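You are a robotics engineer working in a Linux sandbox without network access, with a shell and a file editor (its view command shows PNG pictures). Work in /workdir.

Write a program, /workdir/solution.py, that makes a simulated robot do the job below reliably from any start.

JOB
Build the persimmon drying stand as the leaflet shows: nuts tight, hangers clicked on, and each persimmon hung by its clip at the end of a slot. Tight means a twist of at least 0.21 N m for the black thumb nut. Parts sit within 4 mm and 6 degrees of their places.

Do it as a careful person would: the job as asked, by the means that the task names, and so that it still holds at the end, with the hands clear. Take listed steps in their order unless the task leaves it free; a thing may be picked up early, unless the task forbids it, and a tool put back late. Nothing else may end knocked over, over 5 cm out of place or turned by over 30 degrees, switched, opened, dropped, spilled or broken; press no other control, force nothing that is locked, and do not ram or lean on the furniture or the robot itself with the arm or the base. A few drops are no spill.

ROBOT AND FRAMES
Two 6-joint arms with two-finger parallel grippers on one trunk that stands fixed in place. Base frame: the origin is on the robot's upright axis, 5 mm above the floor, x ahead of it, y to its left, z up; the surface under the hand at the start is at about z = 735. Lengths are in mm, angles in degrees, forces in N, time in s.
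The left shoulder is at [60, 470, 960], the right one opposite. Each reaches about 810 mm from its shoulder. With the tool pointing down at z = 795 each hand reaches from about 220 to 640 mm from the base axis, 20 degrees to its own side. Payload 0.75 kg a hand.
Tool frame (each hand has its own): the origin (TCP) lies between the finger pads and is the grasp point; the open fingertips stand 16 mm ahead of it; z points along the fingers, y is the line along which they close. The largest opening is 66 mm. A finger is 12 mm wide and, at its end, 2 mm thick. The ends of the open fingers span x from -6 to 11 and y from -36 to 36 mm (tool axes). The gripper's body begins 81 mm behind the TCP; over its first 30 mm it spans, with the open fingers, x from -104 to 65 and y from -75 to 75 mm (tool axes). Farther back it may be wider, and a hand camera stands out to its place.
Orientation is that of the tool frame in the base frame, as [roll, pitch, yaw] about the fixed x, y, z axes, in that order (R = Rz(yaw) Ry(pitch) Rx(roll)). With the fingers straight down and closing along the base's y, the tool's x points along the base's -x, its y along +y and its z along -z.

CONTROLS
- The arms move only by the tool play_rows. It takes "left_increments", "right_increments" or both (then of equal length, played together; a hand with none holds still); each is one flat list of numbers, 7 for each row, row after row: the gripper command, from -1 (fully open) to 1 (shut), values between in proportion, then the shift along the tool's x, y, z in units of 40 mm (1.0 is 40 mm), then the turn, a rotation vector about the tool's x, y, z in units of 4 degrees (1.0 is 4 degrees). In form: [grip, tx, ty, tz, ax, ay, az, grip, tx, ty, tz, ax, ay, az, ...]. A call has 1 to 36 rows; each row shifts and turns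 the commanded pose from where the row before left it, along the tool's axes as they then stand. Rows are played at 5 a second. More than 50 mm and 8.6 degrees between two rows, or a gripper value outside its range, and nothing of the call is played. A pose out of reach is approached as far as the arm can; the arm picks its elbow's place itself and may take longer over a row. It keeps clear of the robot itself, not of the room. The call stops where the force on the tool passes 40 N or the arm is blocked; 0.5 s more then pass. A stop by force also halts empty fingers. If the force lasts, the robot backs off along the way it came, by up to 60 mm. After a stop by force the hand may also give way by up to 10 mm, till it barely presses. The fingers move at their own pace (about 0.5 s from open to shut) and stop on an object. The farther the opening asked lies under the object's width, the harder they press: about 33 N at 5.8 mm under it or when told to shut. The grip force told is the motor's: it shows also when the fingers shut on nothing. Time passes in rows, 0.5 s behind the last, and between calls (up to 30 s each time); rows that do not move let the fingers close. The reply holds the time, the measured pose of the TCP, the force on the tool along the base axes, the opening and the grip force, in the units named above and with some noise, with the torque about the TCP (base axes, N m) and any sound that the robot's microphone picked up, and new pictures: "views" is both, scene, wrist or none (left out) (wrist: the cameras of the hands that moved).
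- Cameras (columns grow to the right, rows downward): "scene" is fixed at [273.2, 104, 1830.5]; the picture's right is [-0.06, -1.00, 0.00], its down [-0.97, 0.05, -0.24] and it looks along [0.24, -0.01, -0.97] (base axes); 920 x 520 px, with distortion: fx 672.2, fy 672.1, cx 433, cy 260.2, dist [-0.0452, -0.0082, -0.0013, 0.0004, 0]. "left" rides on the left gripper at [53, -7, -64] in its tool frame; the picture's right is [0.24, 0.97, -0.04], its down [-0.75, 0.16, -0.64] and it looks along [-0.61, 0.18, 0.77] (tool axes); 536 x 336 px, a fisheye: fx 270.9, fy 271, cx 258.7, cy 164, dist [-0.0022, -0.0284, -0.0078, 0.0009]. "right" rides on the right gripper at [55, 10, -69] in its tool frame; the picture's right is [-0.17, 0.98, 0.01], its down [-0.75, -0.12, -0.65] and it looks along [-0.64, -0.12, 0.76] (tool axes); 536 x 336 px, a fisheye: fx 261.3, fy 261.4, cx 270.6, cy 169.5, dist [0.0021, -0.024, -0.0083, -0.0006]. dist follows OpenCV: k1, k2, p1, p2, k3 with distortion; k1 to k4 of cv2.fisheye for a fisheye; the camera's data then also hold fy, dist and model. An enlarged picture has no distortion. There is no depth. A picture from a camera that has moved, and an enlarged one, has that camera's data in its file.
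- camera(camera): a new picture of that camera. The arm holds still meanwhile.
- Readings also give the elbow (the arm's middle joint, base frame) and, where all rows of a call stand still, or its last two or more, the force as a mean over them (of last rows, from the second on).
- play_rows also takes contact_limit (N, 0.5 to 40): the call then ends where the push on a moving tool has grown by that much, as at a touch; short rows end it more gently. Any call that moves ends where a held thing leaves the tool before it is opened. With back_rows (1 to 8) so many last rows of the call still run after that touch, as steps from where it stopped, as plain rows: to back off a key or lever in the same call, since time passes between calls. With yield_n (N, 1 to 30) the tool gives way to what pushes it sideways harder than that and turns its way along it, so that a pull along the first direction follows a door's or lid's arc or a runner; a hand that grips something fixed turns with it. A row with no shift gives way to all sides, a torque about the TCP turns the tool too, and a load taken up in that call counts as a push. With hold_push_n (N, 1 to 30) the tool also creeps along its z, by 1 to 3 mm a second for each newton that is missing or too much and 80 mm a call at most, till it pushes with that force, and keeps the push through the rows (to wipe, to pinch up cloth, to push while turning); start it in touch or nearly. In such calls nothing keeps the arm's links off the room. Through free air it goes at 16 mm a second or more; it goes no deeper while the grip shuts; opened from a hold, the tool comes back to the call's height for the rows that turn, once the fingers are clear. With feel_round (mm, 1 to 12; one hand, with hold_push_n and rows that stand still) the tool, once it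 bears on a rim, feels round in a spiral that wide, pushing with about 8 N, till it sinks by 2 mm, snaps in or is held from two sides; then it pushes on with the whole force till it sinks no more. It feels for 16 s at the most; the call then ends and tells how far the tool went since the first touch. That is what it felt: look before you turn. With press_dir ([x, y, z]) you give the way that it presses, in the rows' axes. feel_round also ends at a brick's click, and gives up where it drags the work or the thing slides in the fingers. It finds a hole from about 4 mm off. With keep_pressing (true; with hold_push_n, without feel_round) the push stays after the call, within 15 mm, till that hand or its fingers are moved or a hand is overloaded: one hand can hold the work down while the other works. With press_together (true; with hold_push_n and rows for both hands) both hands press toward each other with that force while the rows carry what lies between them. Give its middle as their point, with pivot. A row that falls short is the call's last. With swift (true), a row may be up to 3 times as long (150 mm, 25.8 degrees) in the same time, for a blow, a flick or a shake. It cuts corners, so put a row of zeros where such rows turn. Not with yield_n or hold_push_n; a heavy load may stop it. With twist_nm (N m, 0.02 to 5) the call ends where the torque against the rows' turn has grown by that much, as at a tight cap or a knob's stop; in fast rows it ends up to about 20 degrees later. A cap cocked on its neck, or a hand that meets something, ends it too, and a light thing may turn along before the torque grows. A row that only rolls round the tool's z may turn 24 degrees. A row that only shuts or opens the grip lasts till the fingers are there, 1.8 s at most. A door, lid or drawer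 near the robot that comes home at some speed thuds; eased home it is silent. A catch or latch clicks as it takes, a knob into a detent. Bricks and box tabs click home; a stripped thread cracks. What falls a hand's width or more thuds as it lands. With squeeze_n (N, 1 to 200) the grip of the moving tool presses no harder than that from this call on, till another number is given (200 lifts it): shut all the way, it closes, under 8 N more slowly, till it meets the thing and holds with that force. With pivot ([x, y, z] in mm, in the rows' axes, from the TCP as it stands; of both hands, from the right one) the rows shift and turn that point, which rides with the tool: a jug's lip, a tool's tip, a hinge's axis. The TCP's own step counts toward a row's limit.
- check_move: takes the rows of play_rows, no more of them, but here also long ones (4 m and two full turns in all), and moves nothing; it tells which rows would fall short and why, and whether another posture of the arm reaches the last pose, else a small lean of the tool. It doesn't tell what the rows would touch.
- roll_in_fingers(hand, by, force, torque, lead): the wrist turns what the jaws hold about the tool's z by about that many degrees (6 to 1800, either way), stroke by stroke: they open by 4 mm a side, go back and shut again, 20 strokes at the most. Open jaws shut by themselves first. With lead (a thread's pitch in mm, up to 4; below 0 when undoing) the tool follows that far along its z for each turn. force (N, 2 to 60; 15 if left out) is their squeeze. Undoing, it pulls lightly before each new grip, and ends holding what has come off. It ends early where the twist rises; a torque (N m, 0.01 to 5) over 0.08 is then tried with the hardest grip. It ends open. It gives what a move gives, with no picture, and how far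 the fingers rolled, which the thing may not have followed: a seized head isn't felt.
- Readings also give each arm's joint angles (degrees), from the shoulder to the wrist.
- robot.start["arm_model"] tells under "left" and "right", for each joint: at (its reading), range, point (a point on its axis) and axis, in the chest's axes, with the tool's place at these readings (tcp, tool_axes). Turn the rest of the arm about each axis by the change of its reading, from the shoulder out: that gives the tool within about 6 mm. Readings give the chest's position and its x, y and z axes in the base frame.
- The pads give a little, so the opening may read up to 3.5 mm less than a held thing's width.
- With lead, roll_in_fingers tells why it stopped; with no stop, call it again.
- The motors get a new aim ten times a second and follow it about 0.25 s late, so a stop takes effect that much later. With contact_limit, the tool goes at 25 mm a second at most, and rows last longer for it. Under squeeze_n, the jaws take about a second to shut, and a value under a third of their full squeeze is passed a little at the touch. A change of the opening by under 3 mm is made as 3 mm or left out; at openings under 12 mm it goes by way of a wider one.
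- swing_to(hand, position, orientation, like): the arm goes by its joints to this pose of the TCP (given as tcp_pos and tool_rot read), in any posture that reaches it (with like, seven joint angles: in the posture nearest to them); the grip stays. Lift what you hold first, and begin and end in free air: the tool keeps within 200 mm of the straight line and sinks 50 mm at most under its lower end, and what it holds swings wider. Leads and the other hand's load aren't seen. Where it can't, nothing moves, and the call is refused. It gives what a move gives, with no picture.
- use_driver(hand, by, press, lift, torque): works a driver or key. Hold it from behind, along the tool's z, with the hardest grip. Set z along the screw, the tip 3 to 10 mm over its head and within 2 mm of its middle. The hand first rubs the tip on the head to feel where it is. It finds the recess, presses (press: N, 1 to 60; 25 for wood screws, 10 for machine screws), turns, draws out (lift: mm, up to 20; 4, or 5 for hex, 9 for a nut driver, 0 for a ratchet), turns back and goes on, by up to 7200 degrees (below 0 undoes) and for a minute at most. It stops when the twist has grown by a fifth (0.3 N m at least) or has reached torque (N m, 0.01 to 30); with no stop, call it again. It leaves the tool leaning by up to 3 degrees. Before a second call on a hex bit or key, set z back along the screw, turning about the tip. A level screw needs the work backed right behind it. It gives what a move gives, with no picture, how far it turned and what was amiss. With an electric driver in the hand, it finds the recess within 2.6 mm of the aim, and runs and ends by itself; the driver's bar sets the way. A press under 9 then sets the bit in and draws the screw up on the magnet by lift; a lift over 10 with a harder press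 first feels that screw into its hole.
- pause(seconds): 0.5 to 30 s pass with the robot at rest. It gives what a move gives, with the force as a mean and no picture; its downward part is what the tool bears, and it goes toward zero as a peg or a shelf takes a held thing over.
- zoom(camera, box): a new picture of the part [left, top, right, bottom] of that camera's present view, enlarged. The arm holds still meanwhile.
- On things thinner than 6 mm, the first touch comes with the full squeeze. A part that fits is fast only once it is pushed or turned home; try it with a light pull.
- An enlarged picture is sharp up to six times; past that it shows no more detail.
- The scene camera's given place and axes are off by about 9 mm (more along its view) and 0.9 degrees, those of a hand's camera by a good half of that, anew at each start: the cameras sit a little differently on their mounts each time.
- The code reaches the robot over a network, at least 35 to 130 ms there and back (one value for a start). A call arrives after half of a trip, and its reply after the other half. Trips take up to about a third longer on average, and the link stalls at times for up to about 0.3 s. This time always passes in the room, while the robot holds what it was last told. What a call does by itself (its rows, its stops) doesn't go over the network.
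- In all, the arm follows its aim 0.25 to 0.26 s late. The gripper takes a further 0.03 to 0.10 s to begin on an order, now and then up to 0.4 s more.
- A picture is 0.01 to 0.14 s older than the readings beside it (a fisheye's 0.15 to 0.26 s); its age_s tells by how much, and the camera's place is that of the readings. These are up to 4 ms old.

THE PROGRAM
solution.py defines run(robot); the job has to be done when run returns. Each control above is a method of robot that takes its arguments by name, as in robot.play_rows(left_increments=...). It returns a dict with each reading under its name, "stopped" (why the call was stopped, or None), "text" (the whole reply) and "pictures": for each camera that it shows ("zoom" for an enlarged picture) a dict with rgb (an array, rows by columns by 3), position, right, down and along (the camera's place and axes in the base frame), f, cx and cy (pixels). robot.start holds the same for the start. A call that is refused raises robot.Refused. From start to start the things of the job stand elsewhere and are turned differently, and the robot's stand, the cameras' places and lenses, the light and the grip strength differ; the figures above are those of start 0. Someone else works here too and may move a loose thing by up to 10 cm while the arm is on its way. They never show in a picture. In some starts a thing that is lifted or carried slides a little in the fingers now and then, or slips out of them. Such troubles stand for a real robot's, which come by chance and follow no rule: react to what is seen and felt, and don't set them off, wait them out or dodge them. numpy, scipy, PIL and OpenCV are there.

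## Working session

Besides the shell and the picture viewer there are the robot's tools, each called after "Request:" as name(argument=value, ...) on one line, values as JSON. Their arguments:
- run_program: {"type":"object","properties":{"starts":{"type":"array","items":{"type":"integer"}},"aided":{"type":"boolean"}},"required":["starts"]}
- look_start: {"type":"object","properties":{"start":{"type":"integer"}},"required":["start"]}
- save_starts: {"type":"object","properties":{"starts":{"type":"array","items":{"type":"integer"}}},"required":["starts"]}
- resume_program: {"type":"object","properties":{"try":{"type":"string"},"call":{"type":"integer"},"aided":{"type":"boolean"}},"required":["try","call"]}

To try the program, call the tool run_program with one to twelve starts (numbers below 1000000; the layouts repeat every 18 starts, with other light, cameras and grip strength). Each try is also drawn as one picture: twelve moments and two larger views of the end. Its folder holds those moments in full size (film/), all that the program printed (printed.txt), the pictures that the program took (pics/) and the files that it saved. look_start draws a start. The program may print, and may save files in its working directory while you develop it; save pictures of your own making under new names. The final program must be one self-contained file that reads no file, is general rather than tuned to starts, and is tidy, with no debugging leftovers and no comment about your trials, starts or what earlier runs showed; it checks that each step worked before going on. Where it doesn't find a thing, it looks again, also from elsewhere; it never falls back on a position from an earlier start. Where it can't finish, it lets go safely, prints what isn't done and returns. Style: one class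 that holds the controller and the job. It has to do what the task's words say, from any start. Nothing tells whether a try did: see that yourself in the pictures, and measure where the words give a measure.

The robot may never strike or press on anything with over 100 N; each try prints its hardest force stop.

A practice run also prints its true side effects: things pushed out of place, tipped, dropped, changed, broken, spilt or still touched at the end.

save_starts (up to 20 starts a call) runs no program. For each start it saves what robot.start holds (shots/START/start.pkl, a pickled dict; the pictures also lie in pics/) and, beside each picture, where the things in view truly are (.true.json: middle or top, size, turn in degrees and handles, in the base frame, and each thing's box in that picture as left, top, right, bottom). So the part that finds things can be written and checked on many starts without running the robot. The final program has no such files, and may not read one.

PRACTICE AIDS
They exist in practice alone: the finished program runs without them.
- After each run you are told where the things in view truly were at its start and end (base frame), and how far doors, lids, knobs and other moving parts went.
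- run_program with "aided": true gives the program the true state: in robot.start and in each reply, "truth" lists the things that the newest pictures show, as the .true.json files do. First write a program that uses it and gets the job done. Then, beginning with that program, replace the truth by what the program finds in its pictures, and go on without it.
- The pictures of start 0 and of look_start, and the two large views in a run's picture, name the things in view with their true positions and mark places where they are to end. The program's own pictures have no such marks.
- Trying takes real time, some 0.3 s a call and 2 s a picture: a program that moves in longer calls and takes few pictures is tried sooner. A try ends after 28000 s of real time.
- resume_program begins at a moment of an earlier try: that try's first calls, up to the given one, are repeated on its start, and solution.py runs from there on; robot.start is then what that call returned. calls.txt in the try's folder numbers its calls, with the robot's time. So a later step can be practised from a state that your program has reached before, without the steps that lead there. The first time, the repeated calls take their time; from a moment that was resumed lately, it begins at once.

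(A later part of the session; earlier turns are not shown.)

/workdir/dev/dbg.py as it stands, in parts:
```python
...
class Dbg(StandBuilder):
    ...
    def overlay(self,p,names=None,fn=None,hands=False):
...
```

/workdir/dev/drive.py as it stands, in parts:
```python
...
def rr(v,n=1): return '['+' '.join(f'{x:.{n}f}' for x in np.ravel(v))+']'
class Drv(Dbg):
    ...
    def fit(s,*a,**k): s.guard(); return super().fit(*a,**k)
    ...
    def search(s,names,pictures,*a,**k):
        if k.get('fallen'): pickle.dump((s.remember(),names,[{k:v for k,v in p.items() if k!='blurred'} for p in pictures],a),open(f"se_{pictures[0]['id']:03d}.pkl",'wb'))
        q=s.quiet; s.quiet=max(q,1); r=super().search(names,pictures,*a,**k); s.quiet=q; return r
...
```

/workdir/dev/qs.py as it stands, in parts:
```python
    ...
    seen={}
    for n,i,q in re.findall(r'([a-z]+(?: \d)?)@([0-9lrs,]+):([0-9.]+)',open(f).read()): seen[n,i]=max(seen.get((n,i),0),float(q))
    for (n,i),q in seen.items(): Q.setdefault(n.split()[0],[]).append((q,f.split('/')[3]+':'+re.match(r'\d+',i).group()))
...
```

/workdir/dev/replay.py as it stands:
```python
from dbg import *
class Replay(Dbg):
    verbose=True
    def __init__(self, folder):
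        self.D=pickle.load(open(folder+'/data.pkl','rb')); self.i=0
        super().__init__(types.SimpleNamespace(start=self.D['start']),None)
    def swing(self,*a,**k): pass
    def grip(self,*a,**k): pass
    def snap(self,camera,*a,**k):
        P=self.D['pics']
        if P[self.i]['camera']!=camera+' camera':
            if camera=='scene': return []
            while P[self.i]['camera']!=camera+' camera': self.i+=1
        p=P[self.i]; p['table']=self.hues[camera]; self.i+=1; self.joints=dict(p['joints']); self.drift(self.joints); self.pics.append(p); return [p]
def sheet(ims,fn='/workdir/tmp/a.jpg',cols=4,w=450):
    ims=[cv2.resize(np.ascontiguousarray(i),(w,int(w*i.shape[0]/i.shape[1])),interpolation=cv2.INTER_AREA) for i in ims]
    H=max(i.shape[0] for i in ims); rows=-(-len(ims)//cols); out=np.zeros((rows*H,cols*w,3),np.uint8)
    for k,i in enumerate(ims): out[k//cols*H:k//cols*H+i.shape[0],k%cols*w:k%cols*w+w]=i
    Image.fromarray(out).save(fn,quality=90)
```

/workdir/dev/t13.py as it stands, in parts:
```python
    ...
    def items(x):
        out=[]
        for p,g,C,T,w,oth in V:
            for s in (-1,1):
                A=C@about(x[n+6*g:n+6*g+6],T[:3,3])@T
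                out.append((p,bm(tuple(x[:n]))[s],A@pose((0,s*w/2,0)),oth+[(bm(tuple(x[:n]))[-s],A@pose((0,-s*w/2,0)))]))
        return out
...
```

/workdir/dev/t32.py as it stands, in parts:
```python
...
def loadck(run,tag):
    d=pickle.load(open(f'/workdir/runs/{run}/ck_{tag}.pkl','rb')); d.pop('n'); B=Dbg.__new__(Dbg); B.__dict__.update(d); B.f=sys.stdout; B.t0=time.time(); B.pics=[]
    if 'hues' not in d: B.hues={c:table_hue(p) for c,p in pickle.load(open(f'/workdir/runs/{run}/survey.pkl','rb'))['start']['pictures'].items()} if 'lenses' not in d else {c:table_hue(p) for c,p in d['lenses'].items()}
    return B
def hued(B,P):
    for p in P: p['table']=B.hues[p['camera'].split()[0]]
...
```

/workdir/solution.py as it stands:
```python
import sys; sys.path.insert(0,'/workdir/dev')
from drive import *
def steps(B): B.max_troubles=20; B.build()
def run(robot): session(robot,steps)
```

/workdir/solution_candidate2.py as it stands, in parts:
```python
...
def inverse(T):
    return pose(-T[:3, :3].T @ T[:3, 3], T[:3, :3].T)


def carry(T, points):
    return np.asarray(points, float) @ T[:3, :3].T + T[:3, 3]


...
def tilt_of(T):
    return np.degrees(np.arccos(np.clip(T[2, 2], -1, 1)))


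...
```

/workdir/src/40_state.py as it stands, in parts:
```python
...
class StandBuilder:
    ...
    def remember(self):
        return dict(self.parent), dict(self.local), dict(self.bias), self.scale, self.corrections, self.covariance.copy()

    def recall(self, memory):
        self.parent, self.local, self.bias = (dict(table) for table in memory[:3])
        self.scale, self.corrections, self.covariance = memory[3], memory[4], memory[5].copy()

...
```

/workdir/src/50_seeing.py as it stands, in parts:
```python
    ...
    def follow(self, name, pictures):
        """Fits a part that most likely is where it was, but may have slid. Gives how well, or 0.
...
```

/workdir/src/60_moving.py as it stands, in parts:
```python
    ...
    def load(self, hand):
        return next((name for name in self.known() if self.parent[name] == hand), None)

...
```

Request:
run_program(starts=[1006,1000,292,293,294,295,296,297], aided=true)

```text
start 1006: the program ran to its end; ended at 1817 s after 1141 calls; force stops 0; side effects: none; picture: runs/064_start1006/film.png
truly, at the start (base frame, mm): drying stand sole middle [566.0, -1.0, 760.0], turned -97.0 degrees; notched beam middle [425.0, 5.0, 757.0], turned -90.0 degrees; stand post middle [538.0, -249.0, 833.0], turned 87.0 degrees; stand post middle [604.0, -252.0, 833.0], turned 176.0 degrees; peeled persimmon middle [363.0, 212.0, 786.0], turned -127.0 degrees; peeled persimmon middle [523.0, 241.0, 786.0], turned -82.0 degrees; peeled persimmon middle [651.0, 213.0, 786.0], turned -101.0 degrees; peeled persimmon middle [471.0, 313.0, 786.0], turned -67.0 degrees; peeled persimmon middle [558.0, 339.0, 786.0], turned -84.0 degrees; peeled persimmon middle [658.0, 359.0, 786.0], turned -93.0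 degrees; black thumb nut middle [404.0, -214.0, 754.0], turned -59.0 degrees; black thumb nut middle [351.0, -148.0, 754.0], turned -112.0 degrees; green fruit hanger middle [417.0, -389.0, 763.0], turned 0.0 degrees; green fruit hanger middle [503.0, -394.0, 763.0], turned 1.0 degrees; green fruit hanger middle [593.0, -416.0, 763.0], turned 4.0 degrees; post block middle [571.0, -251.0, 760.0], turned -93.0 degrees
truly, at the end (base frame, mm): drying stand sole middle [343.0, 0.0, 760.0], turned -90.0 degrees; notched beam middle [343.0, 0.0, 894.0], turned -90.0 degrees; stand post middle [344.0, -141.0, 833.0], turned 91.0 degrees; stand post middle [342.0, 140.0, 833.0], turned 179.0 degrees; peeled persimmon middle [394.0, 1.0, 877.0], turned -46.0 degrees; peeled persimmon middle [394.0, -74.0, 877.0], turned -161.0 degrees; peeled persimmon middle [293.0, -75.0, 877.0], turned -132.0 degrees; peeled persimmon middle [394.0, 75.0, 877.0], turned -143.0 degrees; peeled persimmon middle [292.0, -1.0, 877.0], turned -100.0 degrees; peeled persimmon middle [292.0, 76.0, 877.0], turned -109.0 degrees; black thumb nut middle [344.0, -141.0, 913.0], turned 172.0 degrees; black thumb nut middle [342.0, 140.0, 913.0], turned 99.0 degrees; green fruit hanger middle [343.0, -75.0, 902.0], turned -90.0 degrees; green fruit hanger middle [343.0, 0.0, 902.0], turned -90.0 degrees; green fruit hanger middle [343.0, 75.0, 902.0], turned 90.0 degrees

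start 1000: the program ran to its end; ended at 2133 s after 1393 calls; force stops 0; side effects: none; picture: runs/064_start1000/film.png
truly, at the start (base frame, mm): drying stand sole middle [566.0, 6.0, 748.0], turned -80.0 degrees; notched beam middle [409.0, 13.0, 746.0], turned -80.0 degrees; stand post middle [648.0, -217.0, 819.0], turned -88.0 degrees; stand post middle [713.0, -212.0, 819.0], turned 95.0 degrees; peeled persimmon middle [324.0, 104.0, 773.0], turned -95.0 degrees; peeled persimmon middle [417.0, 264.0, 773.0], turned -71.0 degrees; peeled persimmon middle [566.0, 269.0, 773.0], turned -70.0 degrees; peeled persimmon middle [416.0, 397.0, 773.0], turned -75.0 degrees; peeled persimmon middle [480.0, 333.0, 773.0], turned -72.0 degrees; peeled persimmon middle [573.0, 356.0, 773.0], turned -61.0 degrees; black thumb nut middle [344.0, -126.0, 743.0], turned -120.0 degrees; black thumb nut middle [431.0, -231.0, 743.0], turned -99.0 degrees; green fruit hanger middle [418.0, -352.0, 751.0], turned -13.0 degrees; green fruit hanger middle [572.0, -331.0, 751.0], turned -1.0 degrees; green fruit hanger middle [697.0, -378.0, 751.0], turned 28.0 degrees; post block middle [681.0, -215.0, 748.0], turned -85.0 degrees
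truly, at the end (base frame, mm): drying stand sole middle [351.0, 0.0, 748.0], turned -90.0 degrees; notched beam middle [351.0, 0.0, 878.0], turned -89.0 degrees; stand post middle [352.0, -137.0, 819.0], turned 180.0 degrees; stand post middle [349.0, 137.0, 819.0], turned 90.0 degrees; peeled persimmon middle [400.0, 1.0, 862.0], turned -63.0 degrees; peeled persimmon middle [401.0, -73.0, 862.0], turned -38.0 degrees; peeled persimmon middle [400.0, 73.0, 862.0], turned 59.0 degrees; peeled persimmon middle [301.0, -1.0, 862.0], turned -71.0 degrees; peeled persimmon middle [302.0, -73.0, 862.0], turned -71.0 degrees; peeled persimmon middle [300.0, 73.0, 862.0], turned -116.0 degrees; black thumb nut middle [349.0, 137.0, 898.0], turned 20.0 degrees; black thumb nut middle [352.0, -137.0, 898.0], turned 94.0 degrees; green fruit hanger middle [352.0, -73.0, 886.0], turned -90.0 degrees; green fruit hanger middle [351.0, 0.0, 886.0], turned 91.0 degrees; green fruit hanger middle [350.0, 73.0, 886.0], turned 90.0 degrees

start 292: the program ran to its end; ended at 2087 s after 1261 calls; force stops 1, the hardest at 42 N; side effects: none; picture: runs/064_start292/film.png
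truly, at the start (base frame, mm): drying stand sole middle [576.0, -50.0, 753.0], turned -81.0 degrees; notched beam middle [427.0, -115.0, 751.0], turned -70.0 degrees; stand post middle [672.0, -271.0, 820.0], turned 100.0 degrees; stand post middle [733.0, -262.0, 820.0], turned 98.0 degrees; peeled persimmon middle [369.0, 188.0, 776.0], turned -97.0 degrees; peeled persimmon middle [463.0, 172.0, 776.0], turned -81.0 degrees; peeled persimmon middle [552.0, 176.0, 776.0], turned -72.0 degrees; peeled persimmon middle [309.0, 257.0, 776.0], turned -53.0 degrees; peeled persimmon middle [385.0, 267.0, 776.0], turned -84.0 degrees; peeled persimmon middle [575.0, 325.0, 776.0], turned -68.0 degrees; black thumb nut middle [535.0, -265.0, 748.0], turned -57.0 degrees; black thumb nut middle [434.0, -339.0, 748.0], turned -52.0 degrees; green fruit hanger middle [571.0, -445.0, 756.0], turned 21.0 degrees; green fruit hanger middle [649.0, -402.0, 756.0], turned 11.0 degrees; green fruit hanger middle [759.0, -414.0, 756.0], turned 53.0 degrees
truly, at the end (base frame, mm): drying stand sole middle [352.0, -1.0, 753.0], turned -89.0 degrees; notched beam middle [351.0, -1.0, 875.0], turned -89.0 degrees; stand post middle [354.0, -129.0, 820.0], turned 90.0 degrees; stand post middle [349.0, 128.0, 820.0], turned 180.0 degrees; peeled persimmon middle [305.0, -2.0, 860.0], turned -83.0 degrees; peeled persimmon middle [306.0, -70.0, 860.0], turned -54.0 degrees; peeled persimmon middle [399.0, -68.0, 860.0], turned -130.0 degrees; peeled persimmon middle [397.0, 68.0, 860.0], turned 9.0 degrees; peeled persimmon middle [398.0, 1.0, 860.0], turned -50.0 degrees; peeled persimmon middle [303.0, 68.0, 860.0], turned -66.0 degrees; black thumb nut middle [349.0, 128.0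, 894.0], turned -59.0 degrees; black thumb nut middle [354.0, -129.0, 894.0], turned -112.0 degrees; green fruit hanger middle [352.0, -69.0, 883.0], turned 91.0 degrees; green fruit hanger middle [351.0, -1.0, 883.0], turned 91.0 degrees; green fruit hanger middle [350.0, 68.0, 883.0], turned 91.0 degrees

start 293: the program ran to its end; ended at 1837 s after 1184 calls; force stops 0; side effects: none; picture: runs/064_start293/film.png
truly, at the start (base frame, mm): drying stand sole middle [568.0, -9.0, 758.0], turned -100.0 degrees; notched beam middle [430.0, -6.0, 756.0], turned -96.0 degrees; stand post middle [516.0, -259.0, 834.0], turned 86.0 degrees; stand post middle [584.0, -264.0, 834.0], turned 86.0 degrees; peeled persimmon middle [355.0, 150.0, 785.0], turned -108.0 degrees; peeled persimmon middle [529.0, 245.0, 785.0], turned -104.0 degrees; peeled persimmon middle [630.0, 206.0, 785.0], turned -82.0 degrees; peeled persimmon middle [324.0, 256.0, 785.0], turned -136.0 degrees; peeled persimmon middle [523.0, 356.0, 785.0], turned -99.0 degrees; peeled persimmon middle [640.0, 324.0, 785.0], turned -73.0 degrees; black thumb nut middle [312.0, -91.0, 753.0], turned -79.0 degrees; black thumb nut middle [320.0, -193.0, 753.0], turned -90.0 degrees; green fruit hanger middle [419.0, -421.0, 762.0], turned 21.0 degrees; green fruit hanger middle [521.0, -403.0, 762.0], turned -2.0 degrees; green fruit hanger middle [655.0, -344.0, 762.0], turned 0.0 degrees; post block middle [550.0, -262.0, 758.0], turned -94.0 degrees
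truly, at the end (base frame, mm): drying stand sole middle [355.0, -5.0, 758.0], turned -91.0 degrees; notched beam middle [355.0, -6.0, 896.0], turned -91.0 degrees; stand post middle [354.0, -150.0, 834.0], turned 90.0 degrees; stand post middle [357.0, 139.0, 834.0], turned 88.0 degrees; peeled persimmon middle [302.0, -82.0, 879.0], turned 145.0 degrees; peeled persimmon middle [408.0, -7.0, 879.0], turned -149.0 degrees; peeled persimmon middle [408.0, 70.0, 879.0], turned -82.0 degrees; peeled persimmon middle [407.0, -83.0, 879.0], turned -72.0 degrees; peeled persimmon middle [303.0, -5.0, 879.0], turned 174.0 degrees; peeled persimmon middle [304.0, 71.0, 879.0], turned -88.0 degrees; black thumb nut middle [354.0, -150.0, 916.0], turned 12.0 degrees; black thumb nut middle [357.0, 139.0, 916.0], turned -28.0 degrees; green fruit hanger middle [354.0, -83.0, 904.0], turned -91.0 degrees; green fruit hanger middle [355.0, -6.0, 904.0], turned 89.0 degrees; green fruit hanger middle [356.0, 71.0, 904.0], turned 89.0 degrees

start 294: the program ran to its end; ended at 1632 s after 1080 calls; force stops 0; side effects: none; picture: runs/064_start294/film.png
truly, at the start (base frame, mm): drying stand sole middle [543.0, 73.0, 752.0], turned -88.0 degrees; notched beam middle [385.0, -13.0, 750.0], turned -105.0 degrees; stand post middle [501.0, -206.0, 819.0], turned 103.0 degrees; stand post middle [560.0, -193.0, 819.0], turned 103.0 degrees; peeled persimmon middle [430.0, 286.0, 776.0], turned -71.0 degrees; peeled persimmon middle [533.0, 310.0, 776.0], turned -71.0 degrees; peeled persimmon middle [669.0, 319.0, 776.0], turned -104.0 degrees; peeled persimmon middle [417.0, 407.0, 776.0], turned -87.0 degrees; peeled persimmon middle [516.0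, 403.0, 776.0], turned -109.0 degrees; peeled persimmon middle [692.0, 405.0, 776.0], turned -102.0 degrees; black thumb nut middle [323.0, -54.0, 748.0], turned -76.0 degrees; black thumb nut middle [468.0, -298.0, 748.0], turned -76.0 degrees; green fruit hanger middle [381.0, -237.0, 756.0], turned -21.0 degrees; green fruit hanger middle [677.0, -331.0, 756.0], turned 2.0 degrees; green fruit hanger middle [535.0, -328.0, 756.0], turned 4.0 degrees; post block middle [530.0, -199.0, 752.0], turned -77.0 degrees
truly, at the end (base frame, mm): drying stand sole middle [341.0, -1.0, 752.0], turned -90.0 degrees; notched beam middle [341.0, 0.0, 874.0], turned -90.0 degrees; stand post middle [342.0, -128.0, 819.0], turned -90.0 degrees; stand post middle [340.0, 126.0, 819.0], turned 89.0 degrees; peeled persimmon middle [387.0, -67.0, 859.0], turned -125.0 degrees; peeled persimmon middle [387.0, 0.0, 859.0], turned -151.0 degrees; peeled persimmon middle [295.0, -1.0, 859.0], turned -115.0 degrees; peeled persimmon middle [387.0, 67.0, 859.0], turned 171.0 degrees; peeled persimmon middle [295.0, -68.0, 859.0], turned -108.0 degrees; peeled persimmon middle [294.0, 66.0, 859.0], turned -122.0 degrees; black thumb nut middle [340.0, 126.0, 891.0], turned 24.0 degrees; black thumb nut middle [342.0, -128.0, 891.0], turned -118.0 degrees; green fruit hanger middle [341.0, -68.0, 881.0], turned -89.0 degrees; green fruit hanger middle [340.0, 67.0, 881.0], turned 90.0 degrees; green fruit hanger middle [341.0, 0.0, 881.0], turned 90.0 degrees

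start 295: the program ran to its end; ended at 1746 s after 1173 calls; force stops 0; side effects: none; picture: runs/064_start295/film.png
truly, at the start (base frame, mm): drying stand sole middle [573.0, -14.0, 747.0], turned -95.0 degrees; notched beam middle [425.0, 7.0, 745.0], turned -99.0 degrees; stand post middle [509.0, -242.0, 820.0], turned 77.0 degrees; stand post middle [575.0, -256.0, 820.0], turned -99.0 degrees; peeled persimmon middle [345.0, 175.0, 773.0], turned -118.0 degrees; peeled persimmon middle [504.0, 230.0, 773.0], turned -112.0 degrees; peeled persimmon middle [639.0, 201.0, 773.0], turned -126.0 degrees; peeled persimmon middle [379.0, 349.0, 773.0], turned -55.0 degrees; peeled persimmon middle [509.0, 326.0, 773.0], turned -79.0 degrees; peeled persimmon middle [602.0, 345.0, 773.0], turned -108.0 degrees; black thumb nut middle [370.0, -193.0, 741.0], turned -60.0 degrees; black thumb nut middle [377.0, -296.0, 741.0], turned -118.0 degrees; green fruit hanger middle [452.0, -395.0, 750.0], turned -20.0 degrees; green fruit hanger middle [544.0, -384.0, 750.0], turned 6.0 degrees; green fruit hanger middle [685.0, -411.0, 750.0], turned 11.0 degrees; post block middle [542.0, -249.0, 747.0], turned -103.0 degrees
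truly, at the end (base frame, mm): drying stand sole middle [346.0, 31.0, 747.0], turned -90.0 degrees; notched beam middle [346.0, 30.0, 882.0], turned -90.0 degrees; stand post middle [346.0, -111.0, 820.0], turned 90.0 degrees; stand post middle [346.0, 172.0, 820.0], turned -91.0 degrees; peeled persimmon middle [294.0, 30.0, 865.0], turned -50.0 degrees; peeled persimmon middle [294.0, 106.0, 865.0], turned -128.0 degrees; peeled persimmon middle [397.0, -44.0, 865.0], turned 177.0 degrees; peeled persimmon middle [397.0, 106.0, 865.0], turned -147.0 degrees; peeled persimmon middle [397.0, 31.0, 865.0], turned -173.0 degrees; peeled persimmon middle [294.0, -45.0, 865.0], turned -137.0 degrees; black thumb nut middle [346.0, -111.0, 902.0], turned 135.0 degrees; black thumb nut middle [346.0, 172.0, 902.0], turned 47.0 degrees; green fruit hanger middle [346.0, -45.0, 890.0], turned -90.0 degrees; green fruit hanger middle [346.0, 30.0, 890.0], turned 90.0 degrees; green fruit hanger middle [346.0, 106.0, 890.0], turned 90.0 degrees

start 296: the program ran to its end; ended at 2116 s after 1278 calls; force stops 0; side effects: none; picture: runs/064_start296/film.png
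truly, at the start (base frame, mm): drying stand sole middle [613.0, 59.0, 757.0], turned -77.0 degrees; notched beam middle [465.0, 51.0, 755.0], turned -86.0 degrees; stand post middle [525.0, -193.0, 829.0], turned 90.0 degrees; stand post middle [591.0, -193.0, 829.0], turned 90.0 degrees; peeled persimmon middle [367.0, 201.0, 782.0], turned -89.0 degrees; peeled persimmon middle [469.0, 284.0, 782.0], turned -96.0 degrees; peeled persimmon middle [554.0, 311.0, 782.0], turned -102.0 degrees; peeled persimmon middle [409.0, 387.0, 782.0], turned -95.0 degrees; peeled persimmon middle [510.0, 372.0, 782.0], turned -70.0 degrees; peeled persimmon middle [653.0, 403.0, 782.0], turned -83.0 degrees; black thumb nut middle [406.0, -109.0, 752.0], turned -85.0 degrees; black thumb nut middle [376.0, -206.0, 752.0], turned -74.0 degrees; green fruit hanger middle [481.0, -364.0, 760.0], turned -36.0 degrees; green fruit hanger middle [583.0, -323.0, 760.0], turned -8.0 degrees; green fruit hanger middle [705.0, -310.0, 760.0], turned 36.0 degrees
truly, at the end (base frame, mm): drying stand sole middle [347.0, 0.0, 757.0], turned -91.0 degrees; notched beam middle [347.0, -1.0, 889.0], turned -91.0 degrees; stand post middle [345.0, -139.0, 829.0], turned 88.0 degrees; stand post middle [350.0, 138.0, 829.0], turned 178.0 degrees; peeled persimmon middle [397.0, -1.0, 873.0], turned -167.0 degrees; peeled persimmon middle [396.0, -76.0, 873.0], turned -169.0 degrees; peeled persimmon middle [399.0, 72.0, 873.0], turned -143.0 degrees; peeled persimmon middle [295.0, -73.0, 873.0], turned -82.0 degrees; peeled persimmon middle [297.0, 0.0, 873.0], turned -165.0 degrees; peeled persimmon middle [299.0, 74.0, 873.0], turned -100.0 degrees; black thumb nut middle [350.0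, 138.0, 908.0], turned -87.0 degrees; black thumb nut middle [345.0, -139.0, 908.0], turned -63.0 degrees; green fruit hanger middle [345.0, -75.0, 897.0], turned -92.0 degrees; green fruit hanger middle [347.0, -1.0, 897.0], turned 89.0 degrees; green fruit hanger middle [349.0, 73.0, 897.0], turned 89.0 degrees

start 297: the program ran to its end; ended at 1822 s after 1194 calls; force stops 1, the hardest at 40 N; side effects: none; picture: runs/064_start297/film.png
truly, at the start (base frame, mm): drying stand sole middle [596.0, 46.0, 753.0], turned -86.0 degrees; notched beam middle [450.0, 68.0, 751.0], turned -90.0 degrees; stand post middle [560.0, -197.0, 829.0], turned 77.0 degrees; stand post middle [627.0, -213.0, 829.0], turned 72.0 degrees; peeled persimmon middle [381.0, 161.0, 780.0], turned -55.0 degrees; peeled persimmon middle [482.0, 291.0, 780.0], turned -71.0 degrees; peeled persimmon middle [586.0, 301.0, 780.0], turned -79.0 degrees; peeled persimmon middle [347.0, 257.0, 780.0], turned -110.0 degrees; peeled persimmon middle [493.0, 415.0, 780.0], turned -47.0 degrees; peeled persimmon middle [619.0, 371.0, 780.0], turned -72.0 degrees; black thumb nut middle [376.0, -201.0, 748.0], turned -91.0 degrees; black thumb nut middle [451.0, -270.0, 748.0], turned -68.0 degrees; green fruit hanger middle [515.0, -338.0, 757.0], turned -7.0 degrees; green fruit hanger middle [573.0, -347.0, 757.0], turned -2.0 degrees; green fruit hanger middle [727.0, -312.0, 757.0], turned -10.0 degrees; post block middle [594.0, -205.0, 753.0], turned -103.0 degrees
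truly, at the end (base frame, mm): drying stand sole middle [342.0, 27.0, 753.0], turned -89.0 degrees; notched beam middle [341.0, 27.0, 891.0], turned 91.0 degrees; stand post middle [345.0, -117.0, 829.0], turned 90.0 degrees; stand post middle [339.0, 172.0, 829.0], turned 90.0 degrees; peeled persimmon middle [290.0, -52.0, 874.0], turned 3.0 degrees; peeled persimmon middle [394.0, 29.0, 874.0], turned -143.0 degrees; peeled persimmon middle [392.0, 105.0, 874.0], turned -95.0 degrees; peeled persimmon middle [395.0, -49.0, 874.0], turned -25.0 degrees; peeled persimmon middle [289.0, 27.0, 874.0], turned -63.0 degrees; peeled persimmon middle [287.0, 103.0, 874.0], turned -147.0 degrees; black thumb nut middle [345.0, -117.0, 912.0], turned 45.0 degrees; black thumb nut middle [339.0, 172.0, 912.0], turned -69.0 degrees; green fruit hanger middle [343.0, -50.0, 900.0], turned 91.0 degrees; green fruit hanger middle [341.0, 27.0, 900.0], turned 91.0 degrees; green fruit hanger middle [340.0, 104.0, 900.0], turned 91.0 degrees
```

```bash
cd /workdir && cat src/*.py > solution.py; tools/tr 064 | cut -c1-170; for r in runs/064_*; do echo "$r: $(grep -o '\[[ 0-9]*\] \(NEARARM\|DRAWN\).*' $r/log.txt | sed 's/\[ *[0-9]* *\([0-9]*\)\]/\1/' | tr '\n' ';')"; done
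```

```text
== 064_start1000 l7 r15 
560 set_post the post 1 has not stayed where it was put
591 FOUND post 1 [324.9 172.0 771.2] 102.26 [-2.7 -1.8 0.9 -0.8 -0.7]
1054 start_nut the nut 1 is askew in the fingers
1070 LOAD nut 1 True [0.2 0.7 2.1] tilt 0.47 [-3.4 -2.0 0.7 6.3 0.5]
1664 hang_persimmon (left hand): the held thing left the tool
1687 FOUND persimmon 2 [570.0 259.7 753.3] 68.0 [-2.4 -4.2 2.7 0.0 -16.0]
1782 hang_persimmon the persimmon 2 has slipped
1794 LOAD persimmon 2 True [-0.3 -84.2 0.2] tilt 6.24 [-1.9 -1.5 -0.1 0.0 0.2]
2133 CPU 330 MB 449
== 064_start1006 l15 r9 
894 start_nut the nut 1 is askew in the fingers
907 LOAD nut 1 True [-0.2 -0.0 0.2] tilt 0.49 [3.3 0.5 -2.2 0.6 0.5]
1817 CPU 287 MB 349
== 064_start292 l18 r12 
1549 hang_persimmon (left hand): the held thing left the tool
1576 FOUND persimmon 6 [244.5 -2.3 766.6] 89.98 [-1.7 -1.8 -1.4 0.0 4.0]
1576 hang_persimmon the persimmon 6 cannot be moved
1631 FOUND persimmon 6 [243.8 -1.9 767.2] 87.27 [-2.4 -1.7 0.9 0.0 1.3]
1678 hang_persimmon (left hand): the force on the tool passed its limit at 42 N (the readings are from after the stop)
1689 hang_persimmon the persimmon 6 cannot be moved
1716 FOUND persimmon 6 [243.6 -2.5 767.8] 87.17 [-2.6 -1.6 1.6 0.0 -0.8]
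1816 hang_persimmon the persimmon 6 has slipped
1822 LOAD persimmon 6 True [-0.1 -54.2 -0.5] tilt 35.55 [-1.6 -2.7 -0.6 0.0 0.5]
1919 hang_persimmon (left hand): the held thing left the tool
1935 FOUND persimmon 2 [263.8 235.1 740.7] 0.02 [-2.2 -0.9 1.0 0.0 0.0]
2087 CPU 459 MB 452
== 064_start293 l15 r6 
1326 hang_persimmon (left hand): the held thing left the tool
1354 FOUND persimmon 1 [480.2 7.1 784.7] 109.57 [-9.0 7.3 1.0 0.0 -1.4]
1836 CPU 315 MB 450
== 064_start294 l1 r19 
1632 CPU 237 MB 350
== 064_start295 l17 r10 
1746 CPU 279 MB 322
== 064_start296 l9 r39 
867 start_nut the nut 2 is askew in the fingers
876 LOAD nut 2 True [-0.6 -0.3 2.6] tilt 0.5 [0.7 -0.2 -1.9 10.9 -0.5]
1090 tighten_nut the nut 2 has jammed
1483 hang_persimmon (left hand): the held thing left the tool
1506 FOUND persimmon 3 [525.7 173.5 742.2] 0.01 [-0.3 -1.5 -0.7 0.0 0.0]
1540 hang_persimmon the persimmon 3 is not where it was
1560 FOUND persimmon 3 [515.0 97.4 742.2] 0.02 [0.0 -0.6 -0.7 0.0 0.0]
1658 hang_persimmon (left hand): the held thing left the tool
1681 FOUND persimmon 2 [321.8 187.3 782.5] 115.0 [-2.4 11.2 -2.1 0.0 4.0]
1733 hang_persimmon the fingers did not close on the persimmon 2
1755 FOUND persimmon 2 [315.2 206.3 782.7] 110.68 [-1.7 -1.9 0.9 0.0 -0.3]
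2116 CPU 401 MB 446
== 064_start297 l12 r30 
1272 click_hanger (right hand): the force on the tool passed its limit at 40 N (the readings are from after the stop)
1297 LOAD hanger 3 True [-0.3 6.8 -0.3] tilt 7.44 [7.7 -0.8 -0.7 -0.7 -0.6]
1822 CPU 279 MB 358
runs/064_start1000: 337 DRAWN left None 11;431 DRAWN right None 15;484 DRAWN right None 7;710 DRAWN left None 7;732 DRAWN right beam 8;1011 DRAWN right None 7;1070 DRAWN right None 10;1606 DRAWN left persimmon 6 12;1756 DRAWN left persimmon 2 15;1882 DRAWN left persimmon 1 12;1958 DRAWN left persimmon 5 10;2034 DRAWN left persimmon 4 11;
runs/064_start1006: 275 DRAWN left None 14;365 DRAWN left None 10;465 DRAWN right None 8;531 DRAWN right None 10;581 DRAWN right None 11;671 DRAWN right None 14;689 DRAWN right nut 2 7;1162 DRAWN left None 6;1289 DRAWN left None 11;1352 DRAWN left persimmon 6 10;1422 DRAWN left persimmon 5 12;1551 DRAWN left persimmon 1 14;1562 DRAWN right None 10;1602 DRAWN right None 12;1636 DRAWN left persimmon 4 11;1710 DRAWN left persimmon 2 12;
runs/064_start292: 339 NEARARM left 17 17 22 4;342 NEARARM right 23 17 17 4;345 NEARARM left 23 23 60 29;355 DRAWN left None 10;508 DRAWN right None 8;564 DRAWN right None 7;1131 DRAWN left None 6;1160 DRAWN left None 9;1338 DRAWN left persimmon 4 11;1469 DRAWN left persimmon 3 11;1540 DRAWN left persimmon 6 10;1792 DRAWN left persimmon 6 19;1848 DRAWN left persimmon 6 26;1892 DRAWN right None 10;1983 DRAWN left persimmon 2 8;
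runs/064_start293: 179 DRAWN right None 6;284 DRAWN left None 14;298 DRAWN right None 13;376 DRAWN left None 9;535 DRAWN right None 11;611 DRAWN left beam 8;669 DRAWN right None 14;685 DRAWN right nut 2 7;1247 DRAWN left persimmon 5 14;1337 DRAWN left None 6;1584 DRAWN left persimmon 4 14;1667 DRAWN left persimmon 3 12;1734 DRAWN left persimmon 6 10;
runs/064_start294: 335 NEARARM left 17 17 22 4;338 NEARARM right 24 18 18 4;340 NEARARM left 24 24 60 29;350 DRAWN left None 10;1396 DRAWN left persimmon 4 12;1465 DRAWN left persimmon 2 12;1533 DRAWN left persimmon 3 13;
runs/064_start295: 302 DRAWN left None 14;474 DRAWN right None 7;539 DRAWN right None 12;591 DRAWN right None 7;698 DRAWN right nut 2 11;1087 DRAWN left None 14;1179 DRAWN left None 6;1208 DRAWN left None 6;1249 DRAWN left None 10;1408 DRAWN right None 9;1502 DRAWN left persimmon 1 13;1548 DRAWN right None 12;1581 DRAWN left persimmon 3 11;1646 DRAWN left persimmon 6 10;
runs/064_start296: 438 DRAWN right None 8;496 DRAWN right None 4;631 DRAWN right nut 1 12;1348 DRAWN left persimmon 4 12;1419 DRAWN left persimmon 6 14;1721 DRAWN left None 6;1815 DRAWN left persimmon 2 12;1857 DRAWN left persimmon 2 11;1868 DRAWN right None 9;1905 DRAWN right None 12;1936 DRAWN left persimmon 5 12;2009 DRAWN left persimmon 1 12;
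runs/064_start297: 442 DRAWN right None 9;515 DRAWN right None 11;567 DRAWN right None 11;596 DRAWN left beam 14;670 DRAWN right None 20;686 DRAWN right nut 2 8;1282 NEARARM left 60 18 60 93;1297 DRAWN left None 14;1325 DRAWN left None 12;1572 DRAWN left persimmon 3 11;1648 DRAWN left persimmon 5 11;1714 DRAWN left persimmon 6 13;
```

```bash
cd /workdir && W=230 tools/win 064_start1000 515 562 | head -30; echo; W=200 tools/win 064_start1006 862 935 | head -30; echo; W=200 tools/win 064_start296 835 900 | head -30
```

```text
|517 creep 6 [0.4 -0.6 0.1] 0.36
|556 push 22 1.07 [1.0 0.1 -1.3]
0 0 sole@83l,84r,85s:0.73 0 |560 look sole d[0.3 2.9 0.0]0.2 e[-5.0 -1.9 -0.6 -0.2 0.1]
|560 TROUBLE set_post the post 1 has not stayed where it was put

nut 1@123l:0.73 0 |862 look nut 1 d[0.4 0.1 -0.2]0.1 e[1.8 0.9 -2.3 -0.0 0.2]
|868 settle 3 [3.3 -0.9 -3.4] [0.5 -0.4 0.0] 0.3
nut 1@124l:0.79 0 |872 look nut 1 d[-0.4 0.2 -0.1]0.1 e[1.7 0.9 -2.9 -0.1 0.2]
nut 1@125l:0.89 post 2@125l:0.86 beam@125l:0.90 |889 look nut 1 d[0.0 -0.0 0.0]0.2 e[3.9 0.4 -1.5 0.9 -0.1] post 2 d[0.0 0.0 -0.0]0.1 e[3.5 0.6 -2.1 -0.8 0.1] beam d[0.2 0.0 0.1]0.0 e[4.2 1.0 -2.5 0.5
nut 1@126l,127r:0.84 0 post 2@126l,127r:0.77 0 beam@126l,127r:0.86 |891 look nut 1 d[-0.0 0.0 0.1]0.1 e[3.9 0.9 -2.4 0.5 0.3] post 2 d[-0.0 0.0 0.0]0.0 e[3.4 0.9 -2.1 -0.6 0.1] beam d[-0.1 -0.0 -0.0]0
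|894 creep 3 [0.1 -0.1 -0.4] 0.45
|894 TROUBLE start_nut the nut 1 is askew in the fingers
|907 LOAD nut 1 True [-0.2 -0.0 0.2] tilt 0.49 [3.3 0.5 -2.2 0.6 0.5]
nut 1@138l:0.73 0 |925 look nut 1 d[0.0 0.0 -0.2]0.1 e[1.5 1.0 -3.4 -0.0 -0.4]
|931 settle 4 [-0.6 -0.3 -5.6] [0.0 -1.1 -0.1] 0.56

nut 2@129l:0.68 0 |836 look nut 2 d[-0.3 -0.2 -0.0]0.1 e[1.4 -0.2 -2.2 -0.1 0.1]
|840 settle 1 [2.4 -1.5 -1.1] [-0.1 0.3 -0.1] 0.31
nut 2@130l:0.86 0 |844 look nut 2 d[-0.0 0.3 0.1]0.2 e[0.9 -0.5 -1.9 0.7 0.5]
nut 2@131l:0.83 0 post 2@131l:0.82 0 beam@131l:0.87 |859 look nut 2 d[-2.0 -0.1 -0.7]0.9 e[1.2 -1.4 -0.8 14.2 0.7] post 2 d[0.0 0.0 0.0]0.2 e[-0.5 -0.3 -1.2 0.3 0.5] beam d[-0.1 0.1 -0.0]0.1 e[2.0 -0.
nut 2@132l,133r:0.77 0 post 2@132l,133r:0.84 0 beam@132l,133r:0.80 0 |862 look nut 2 d[-0.4 -0.0 0.5]0.5 e[0.9 -0.2 -1.4 13.5 0.6] post 2 d[-0.0 -0.0 0.1]0.1 e[-0.2 -1.0 -0.7 0.1 0.3] beam d[0.2 0.2 -
|867 creep 5 [0.4 -0.6 -0.0] 0.32
|867 TROUBLE start_nut the nut 2 is askew in the fingers
|876 LOAD nut 2 True [-0.6 -0.3 2.6] tilt 0.5 [0.7 -0.2 -1.9 10.9 -0.5]
nut 2@144l:0.79 0 |896 look nut 2 d[-0.1 0.0 0.1]1.0 e[-0.3 -1.4 -3.1 10.0 -0.6]
|900 settle 2 [0.8 0.1 -4.1] [-0.7 -0.2 -0.1] 0.29
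```

```bash
cd /workdir && W=160 tools/win 064_start296 925 1160 | head -40; echo; W=200 tools/win 064_start297 1235 1300 | head -30
```

```text
nut 2@149l:0.81 0 |927 look nut 2 d[-0.5 -0.2 0.2]0.5 e[-0.6 -1.7 -2.0 2.1 0.4]
nut 2@150l:0.92 post 2@150l:0.87 beam@150l:0.89 |944 look nut 2 d[-0.4 -0.0 -0.1]0.3 e[0.4 -1.1 -2.1 -0.0 0.1] post 2 d[0.0 -0.0 -0.0]0.0 e[-0.4 -0.8 -0.7 0.5 0
nut 2@151l,152r:0.92 post 2@151l,152r:0.80 0 beam@151l,152r:0.82 0 |946 look nut 2 d[-0.1 -0.0 0.1]0.2 e[0.9 -0.5 -1.4 -0.4 0.7] post 2 d[0.0 0.0 0.0]0.0 e[-0.2
|951 creep 5 [0.6 0.0 -0.1] 0.3
|954 push 4 1.03 [-0.5 0.9 -1.0]
h=7.72 h=6.69 |966 CK nut_1 575
h=6.55 |978 settle 5 [-0.8 1.7 -1.4 -0.6 1.2 -1.5] [0.8 0.2 0.4 0.8 0.2 0.3] 0.61
h=5.54 |995 settle 6 [1.4 -2.1 1.6 2.2 -3.8 1.5] [0.4 0.2 -0.5 0.4 0.1 -0.5] 0.52
h=4.39 |1010 settle 2 [-0.8 1.3 -2.1 -0.5 0.7 -2.1] [0.2 0.0 -0.1 0.2 -0.1 -0.1] 0.46
h=3.20 |1025 settle 2 [0.5 -0.8 1.4 0.5 -0.8 1.3] [0.2 0.4 0.8 0.1 0.5 0.7] 0.32
h=2.25 |1037 settle 0 [0.5 -0.3 0.6 0.3 0.0 0.6] [0.5 -0.3 0.6 0.3 0.0 0.6] 0.75
h=1.22 |1057 settle 0 [-0.2 0.7 -0.3 0.4 -0.7 -0.3] [-0.2 0.7 -0.3 0.4 -0.7 -0.3] 3.0
h=1.51 |1090 TROUBLE tighten_nut the nut 2 has jammed
h=0.18 |1127 settle 1 [0.3 1.1 0.5 1.0 -0.2 0.3] [-0.7 -0.1 0.3 -0.5 -0.6 0.3] 0.99
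h=0.06 |1136 CK twist_1 708
|1136 GRASP hanger 1 right lean 10 w 26.52 [484 -364 741]
hanger 1@182r:0.80 0 0 0 0 0 0 0 |1151 look hanger 1 d[-0.9 -0.2 0.1]0.1 e[2.0 -0.2 -2.0 -0.3 0.2]
|1155 settle 1 [-1.1 0.1 -5.3] [-0.4 -0.3 -0.8] 0.15
hanger 1@183r:0.86 |1159 look hanger 1 d[-0.6 -0.2 -0.3]0.2 e[2.2 -0.2 -1.8 -0.2 0.4]

hanger 3@172r:0.84 0 beam@172r:0.78 0 |1239 look hanger 3 d[0.0 0.0 -0.1]0.3 e[8.3 -1.5 -0.6 -0.2 0.2] beam d[-0.0 -0.0 -0.0]0.0 e[7.9 -0.5 -0.4 -0.3 0.2]
hanger 3@173r,174l:0.79 0 beam@173r,174l:0.82 0 |1242 look hanger 3 d[0.0 0.1 0.1]0.4 e[8.0 -0.7 -1.0 -0.2 0.7] beam d[0.0 0.0 -0.0]0.0 e[8.3 -0.9 -0.5 -0.3 0.1]
hanger 3@175r,176l:0.63 0 0 0 beam@175r,176l:0.80 0 |1242 look hanger 3 d[0.1 -0.0 -0.1]0.0 e[8.1 -0.6 -1.2 -0.2 0.7] beam d[0.0 -0.0 -0.0]0.0 e[8.5 -0.9 -0.5 -0.3 0.2]
|1246 creep 4 [-0.1 0.1 0.3 0.0 0.1 0.1] 0.41
|1272 TROUBLE click_hanger the arm was stopped: stopped in row 7 (right hand): the force on the tool passed its limit at 40 N (the readings are from after the stop); the commanded pose is now the meas
|1281 SWING right [0.3 -0.7 1.5 -0.3 -0.3 0.1] 4
|1282 NEARARM left 60 18 60 93
|1297 DRAWN left None 14
|1297 LOAD hanger 3 True [-0.3 6.8 -0.3] tilt 7.44 [7.7 -0.8 -0.7 -0.7 -0.6]
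```

```bash
cd /workdir/dev && cat > t94.py <<'E'
from t32 import *
for run,i in [('064_start1006',126),('064_start296',132),('064_start296',130)]:
    C=loadck(run,'end'); mem,n,P=pickle.load(open(f'/workdir/runs/{run}/lk_{i:03d}.pkl','rb')); g=inverse(mem[1][n[0]]); print(run,i,rr(carry(g,PAD*UP)/mem[3]),round(180-tilt_of(g),1))
J=pickle.load(open('/workdir/tmp/nutjobs.pkl','rb')); o=[]
for run,tag,f,par in J:
    if par in SIDE:
        mem,n,P=pickle.load(open(f,'rb'))
        if len(n)==3 and len(P)==2 and not os.path.exists(f[:-7]+'%03d.pkl'%(int(f[-7:-4])-2)) or len(n)==3 and len(P)==1:
            g=inverse(mem[1][n[0]]); o.append([*carry(g,PAD*UP)/mem[3],180-tilt_of(g)])
o=np.array(o); print(len(o)); print(np.percentile(o,[0,5,25,50,75,95,100],axis=0))
def seg(run,side,t):
    d=np.loadtxt(f'/workdir/runs/{run}/lags.txt'); return d
ims=[]
for run,i in [('064_start1000',81),('064_start1000',83),('064_start297',173),('064_start297',175)]:
    mem,n,P=pickle.load(open(f'/workdir/runs/{run}/lk_{i:03d}.pkl','rb')); ims+=[p['rgb'][::-1,::-1] for p in P[:2]]
sheet(ims,w=300)
E
python3 t94.py; cd ..; W=230 tools/win 064_start1000 484 517
```

```text
064_start1006 126 [2.1 -0.6 8.2] 0.5
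064_start296 132 [-1.5 1.9 7.9] 0.5
064_start296 130 [-0.1 0.3 8.5] 0.4
114
[[-2.08 -1.76  4.6   0.03]
 [-0.64 -0.79  7.02  0.09]
 [-0.23 -0.14  7.91  0.21]
 [ 0.04  0.02  8.31  0.37]
 [ 0.28  0.26  8.78  0.53]
 [ 1.36  1.1   9.69  1.43]
 [ 2.71  3.52 12.16  2.97]]
|484 DRAWN right None 7
post 1@79r:0.85 0 |484 look post 1 d[0.5 -0.6 0.0]0.2 e[-6.6 -4.7 0.6 0.1 0.2]
|487 SWING right [0.1 0.6 -0.6 0.1 0.8 0.0] 4
|493 settle 8 [4.4 -0.1 0.2] [0.3 -0.1 0.9] 0.12
post 1@80r:0.86 0 |498 look post 1 d[-0.5 -0.1 0.4]0.2 e[-5.4 -4.2 1.3 -0.1 -0.3]
post 1@81r:0.83 0 sole@81r:0.90 |510 look post 1 d[-0.0 -0.0 0.0]0.1 e[-3.8 -1.7 0.8 -0.1 0.3] sole d[-0.2 0.7 0.0]0.3 e[-5.6 -0.6 -0.5 -0.3 0.0]
post 1@82l:0.77 0 sole@82l:0.72 sole@82l:0.79 |512 look post 1 d[-0.0 -0.1 -0.0]0.4 e[-4.0 -0.8 1.2 -0.5 0.7] sole d[0.2 -4.1 -0.0]0.3 e[-5.4 -4.7 -0.6 -0.0 0.1]
|517 creep 6 [0.4 -0.6 0.1] 0.36
```

View /workdir/tmp/a.jpg

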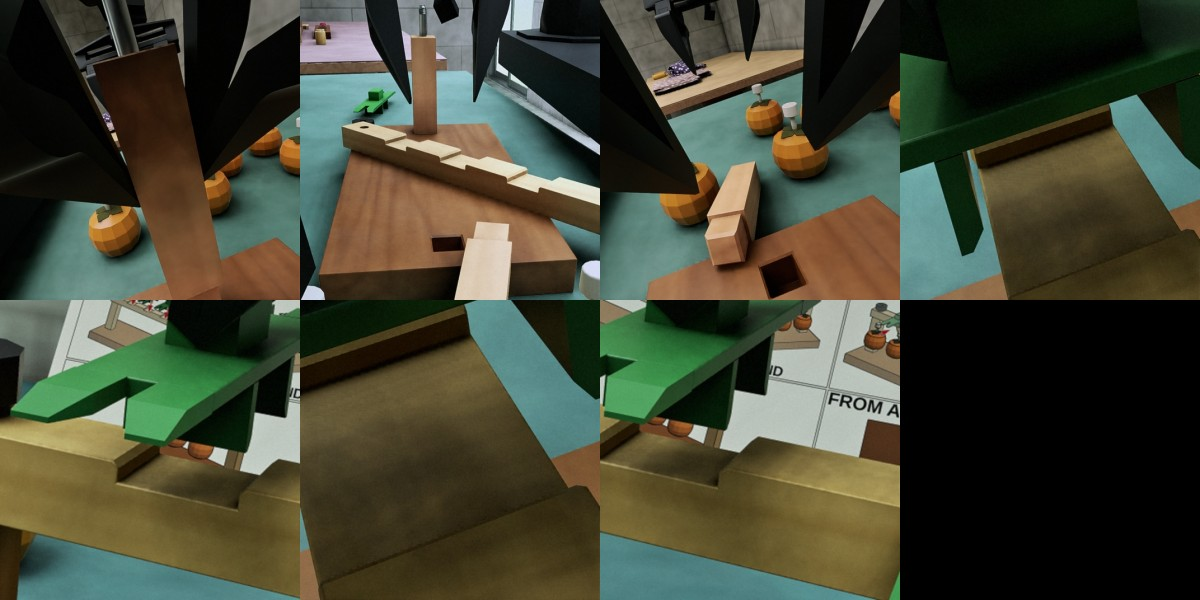

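```bash
cd /workdir/dev && cat > t95.py <<'E'
from t32 import *
import re
run='064_start1000'; C=loadck(run,'end'); mem,n,P=pickle.load(open(f'/workdir/runs/{run}/lk_082.pkl','rb')); C.recall(mem); hued(C,P); C.setbacks=0
C.follow(n[0],P); m=C.remember(); C.fit(['sole'],P); a=C.overlay(P[0],['sole']); C.recall(m); C.follow('sole',P); b=C.overlay(P[0],['sole']); sheet([P[0]['rgb'][::-1,::-1],a,b],w=420)
print()
# how often does a jolted fit win, and is it right?
for f in sorted(glob.glob('/workdir/runs/06[0124]_*/log.txt')+glob.glob('/workdir/runs/057_*/log.txt')):
    for l in open(f):
        if '] look' not in l: continue
        Q={}
        for nm,i,q in re.findall(r'([a-z]+(?: \d)?)@([0-9lrs,]+):([0-9.]+)',l): Q.setdefault((nm,i),[]).append(float(q))
        for (nm,i),q in Q.items():
            d=re.search(re.escape(nm)+r' d\[([^\]]*)\]',l)
            if q[0] and max(q)>q[0] and d and np.abs(np.array(d.group(1).split(),float)).max()>1.8 and nm.split()[0] in('sole','beam','post','hanger'): print(f.split('/')[3].replace('_start',':'),nm,i,q[0],max(q),d.group(1),end=' | ')
print()
for k in('post','beam','hanger'):
    o=[]
    for f in sorted(glob.glob('/workdir/runs/06[0124]_*/log.txt')+glob.glob('/workdir/runs/057_*/log.txt')):
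        g=None
        for l in open(f):
            if 'GRASP' in l: g=l.split('GRASP ')[1].split()[0]
            if '] push' in l and g==k: o.append(int(l.split('push ')[1].split()[0]))
    print(k,dict(zip(*map(np.ndarray.tolist,np.unique(o,return_counts=True)))))
E
python3 t95.py
```

```text
post 1@82l:0.77 post 1@82l:0.00 sole@82l:0.72 sole@82l:0.73 sole@82l:0.79 
057:265 hanger 1 143r 0.54 0.65 -0.9 -0.1 3.5 | 060:268 post 2 73r 0.77 0.86 0.8 -0.0 2.2 | 060:268 hanger 2 183r 0.54 0.72 -1.1 0.2 4.3 | 060:269 hanger 1 193r 0.76 0.83 1.2 0.2 3.1 | 064:1000 sole 82l 0.72 0.79 0.2 -4.1 -0.0 | 064:293 hanger 2 164r 0.71 0.82 1.4 0.2 4.2 | 064:297 beam 49l 0.67 0.78 1.2 -0.1 2.1 | 
post {7: 1, 9: 1, 10: 3, 11: 10, 12: 11, 13: 19, 14: 15, 15: 8, 16: 4, 17: 2, 18: 1, 19: 1, 20: 1, 21: 1, 22: 1, 23: 1, 26: 1, 29: 1}
beam {10: 2, 11: 3, 12: 9, 13: 9, 14: 9, 15: 3, 16: 1, 19: 1, 20: 2, 22: 1, 25: 1}
hanger {5: 1, 7: 1, 8: 4, 9: 11, 10: 20, 11: 18, 12: 21, 13: 14, 14: 5, 15: 4, 16: 9, 17: 6, 18: 3, 19: 1, 20: 1, 21: 1}
```

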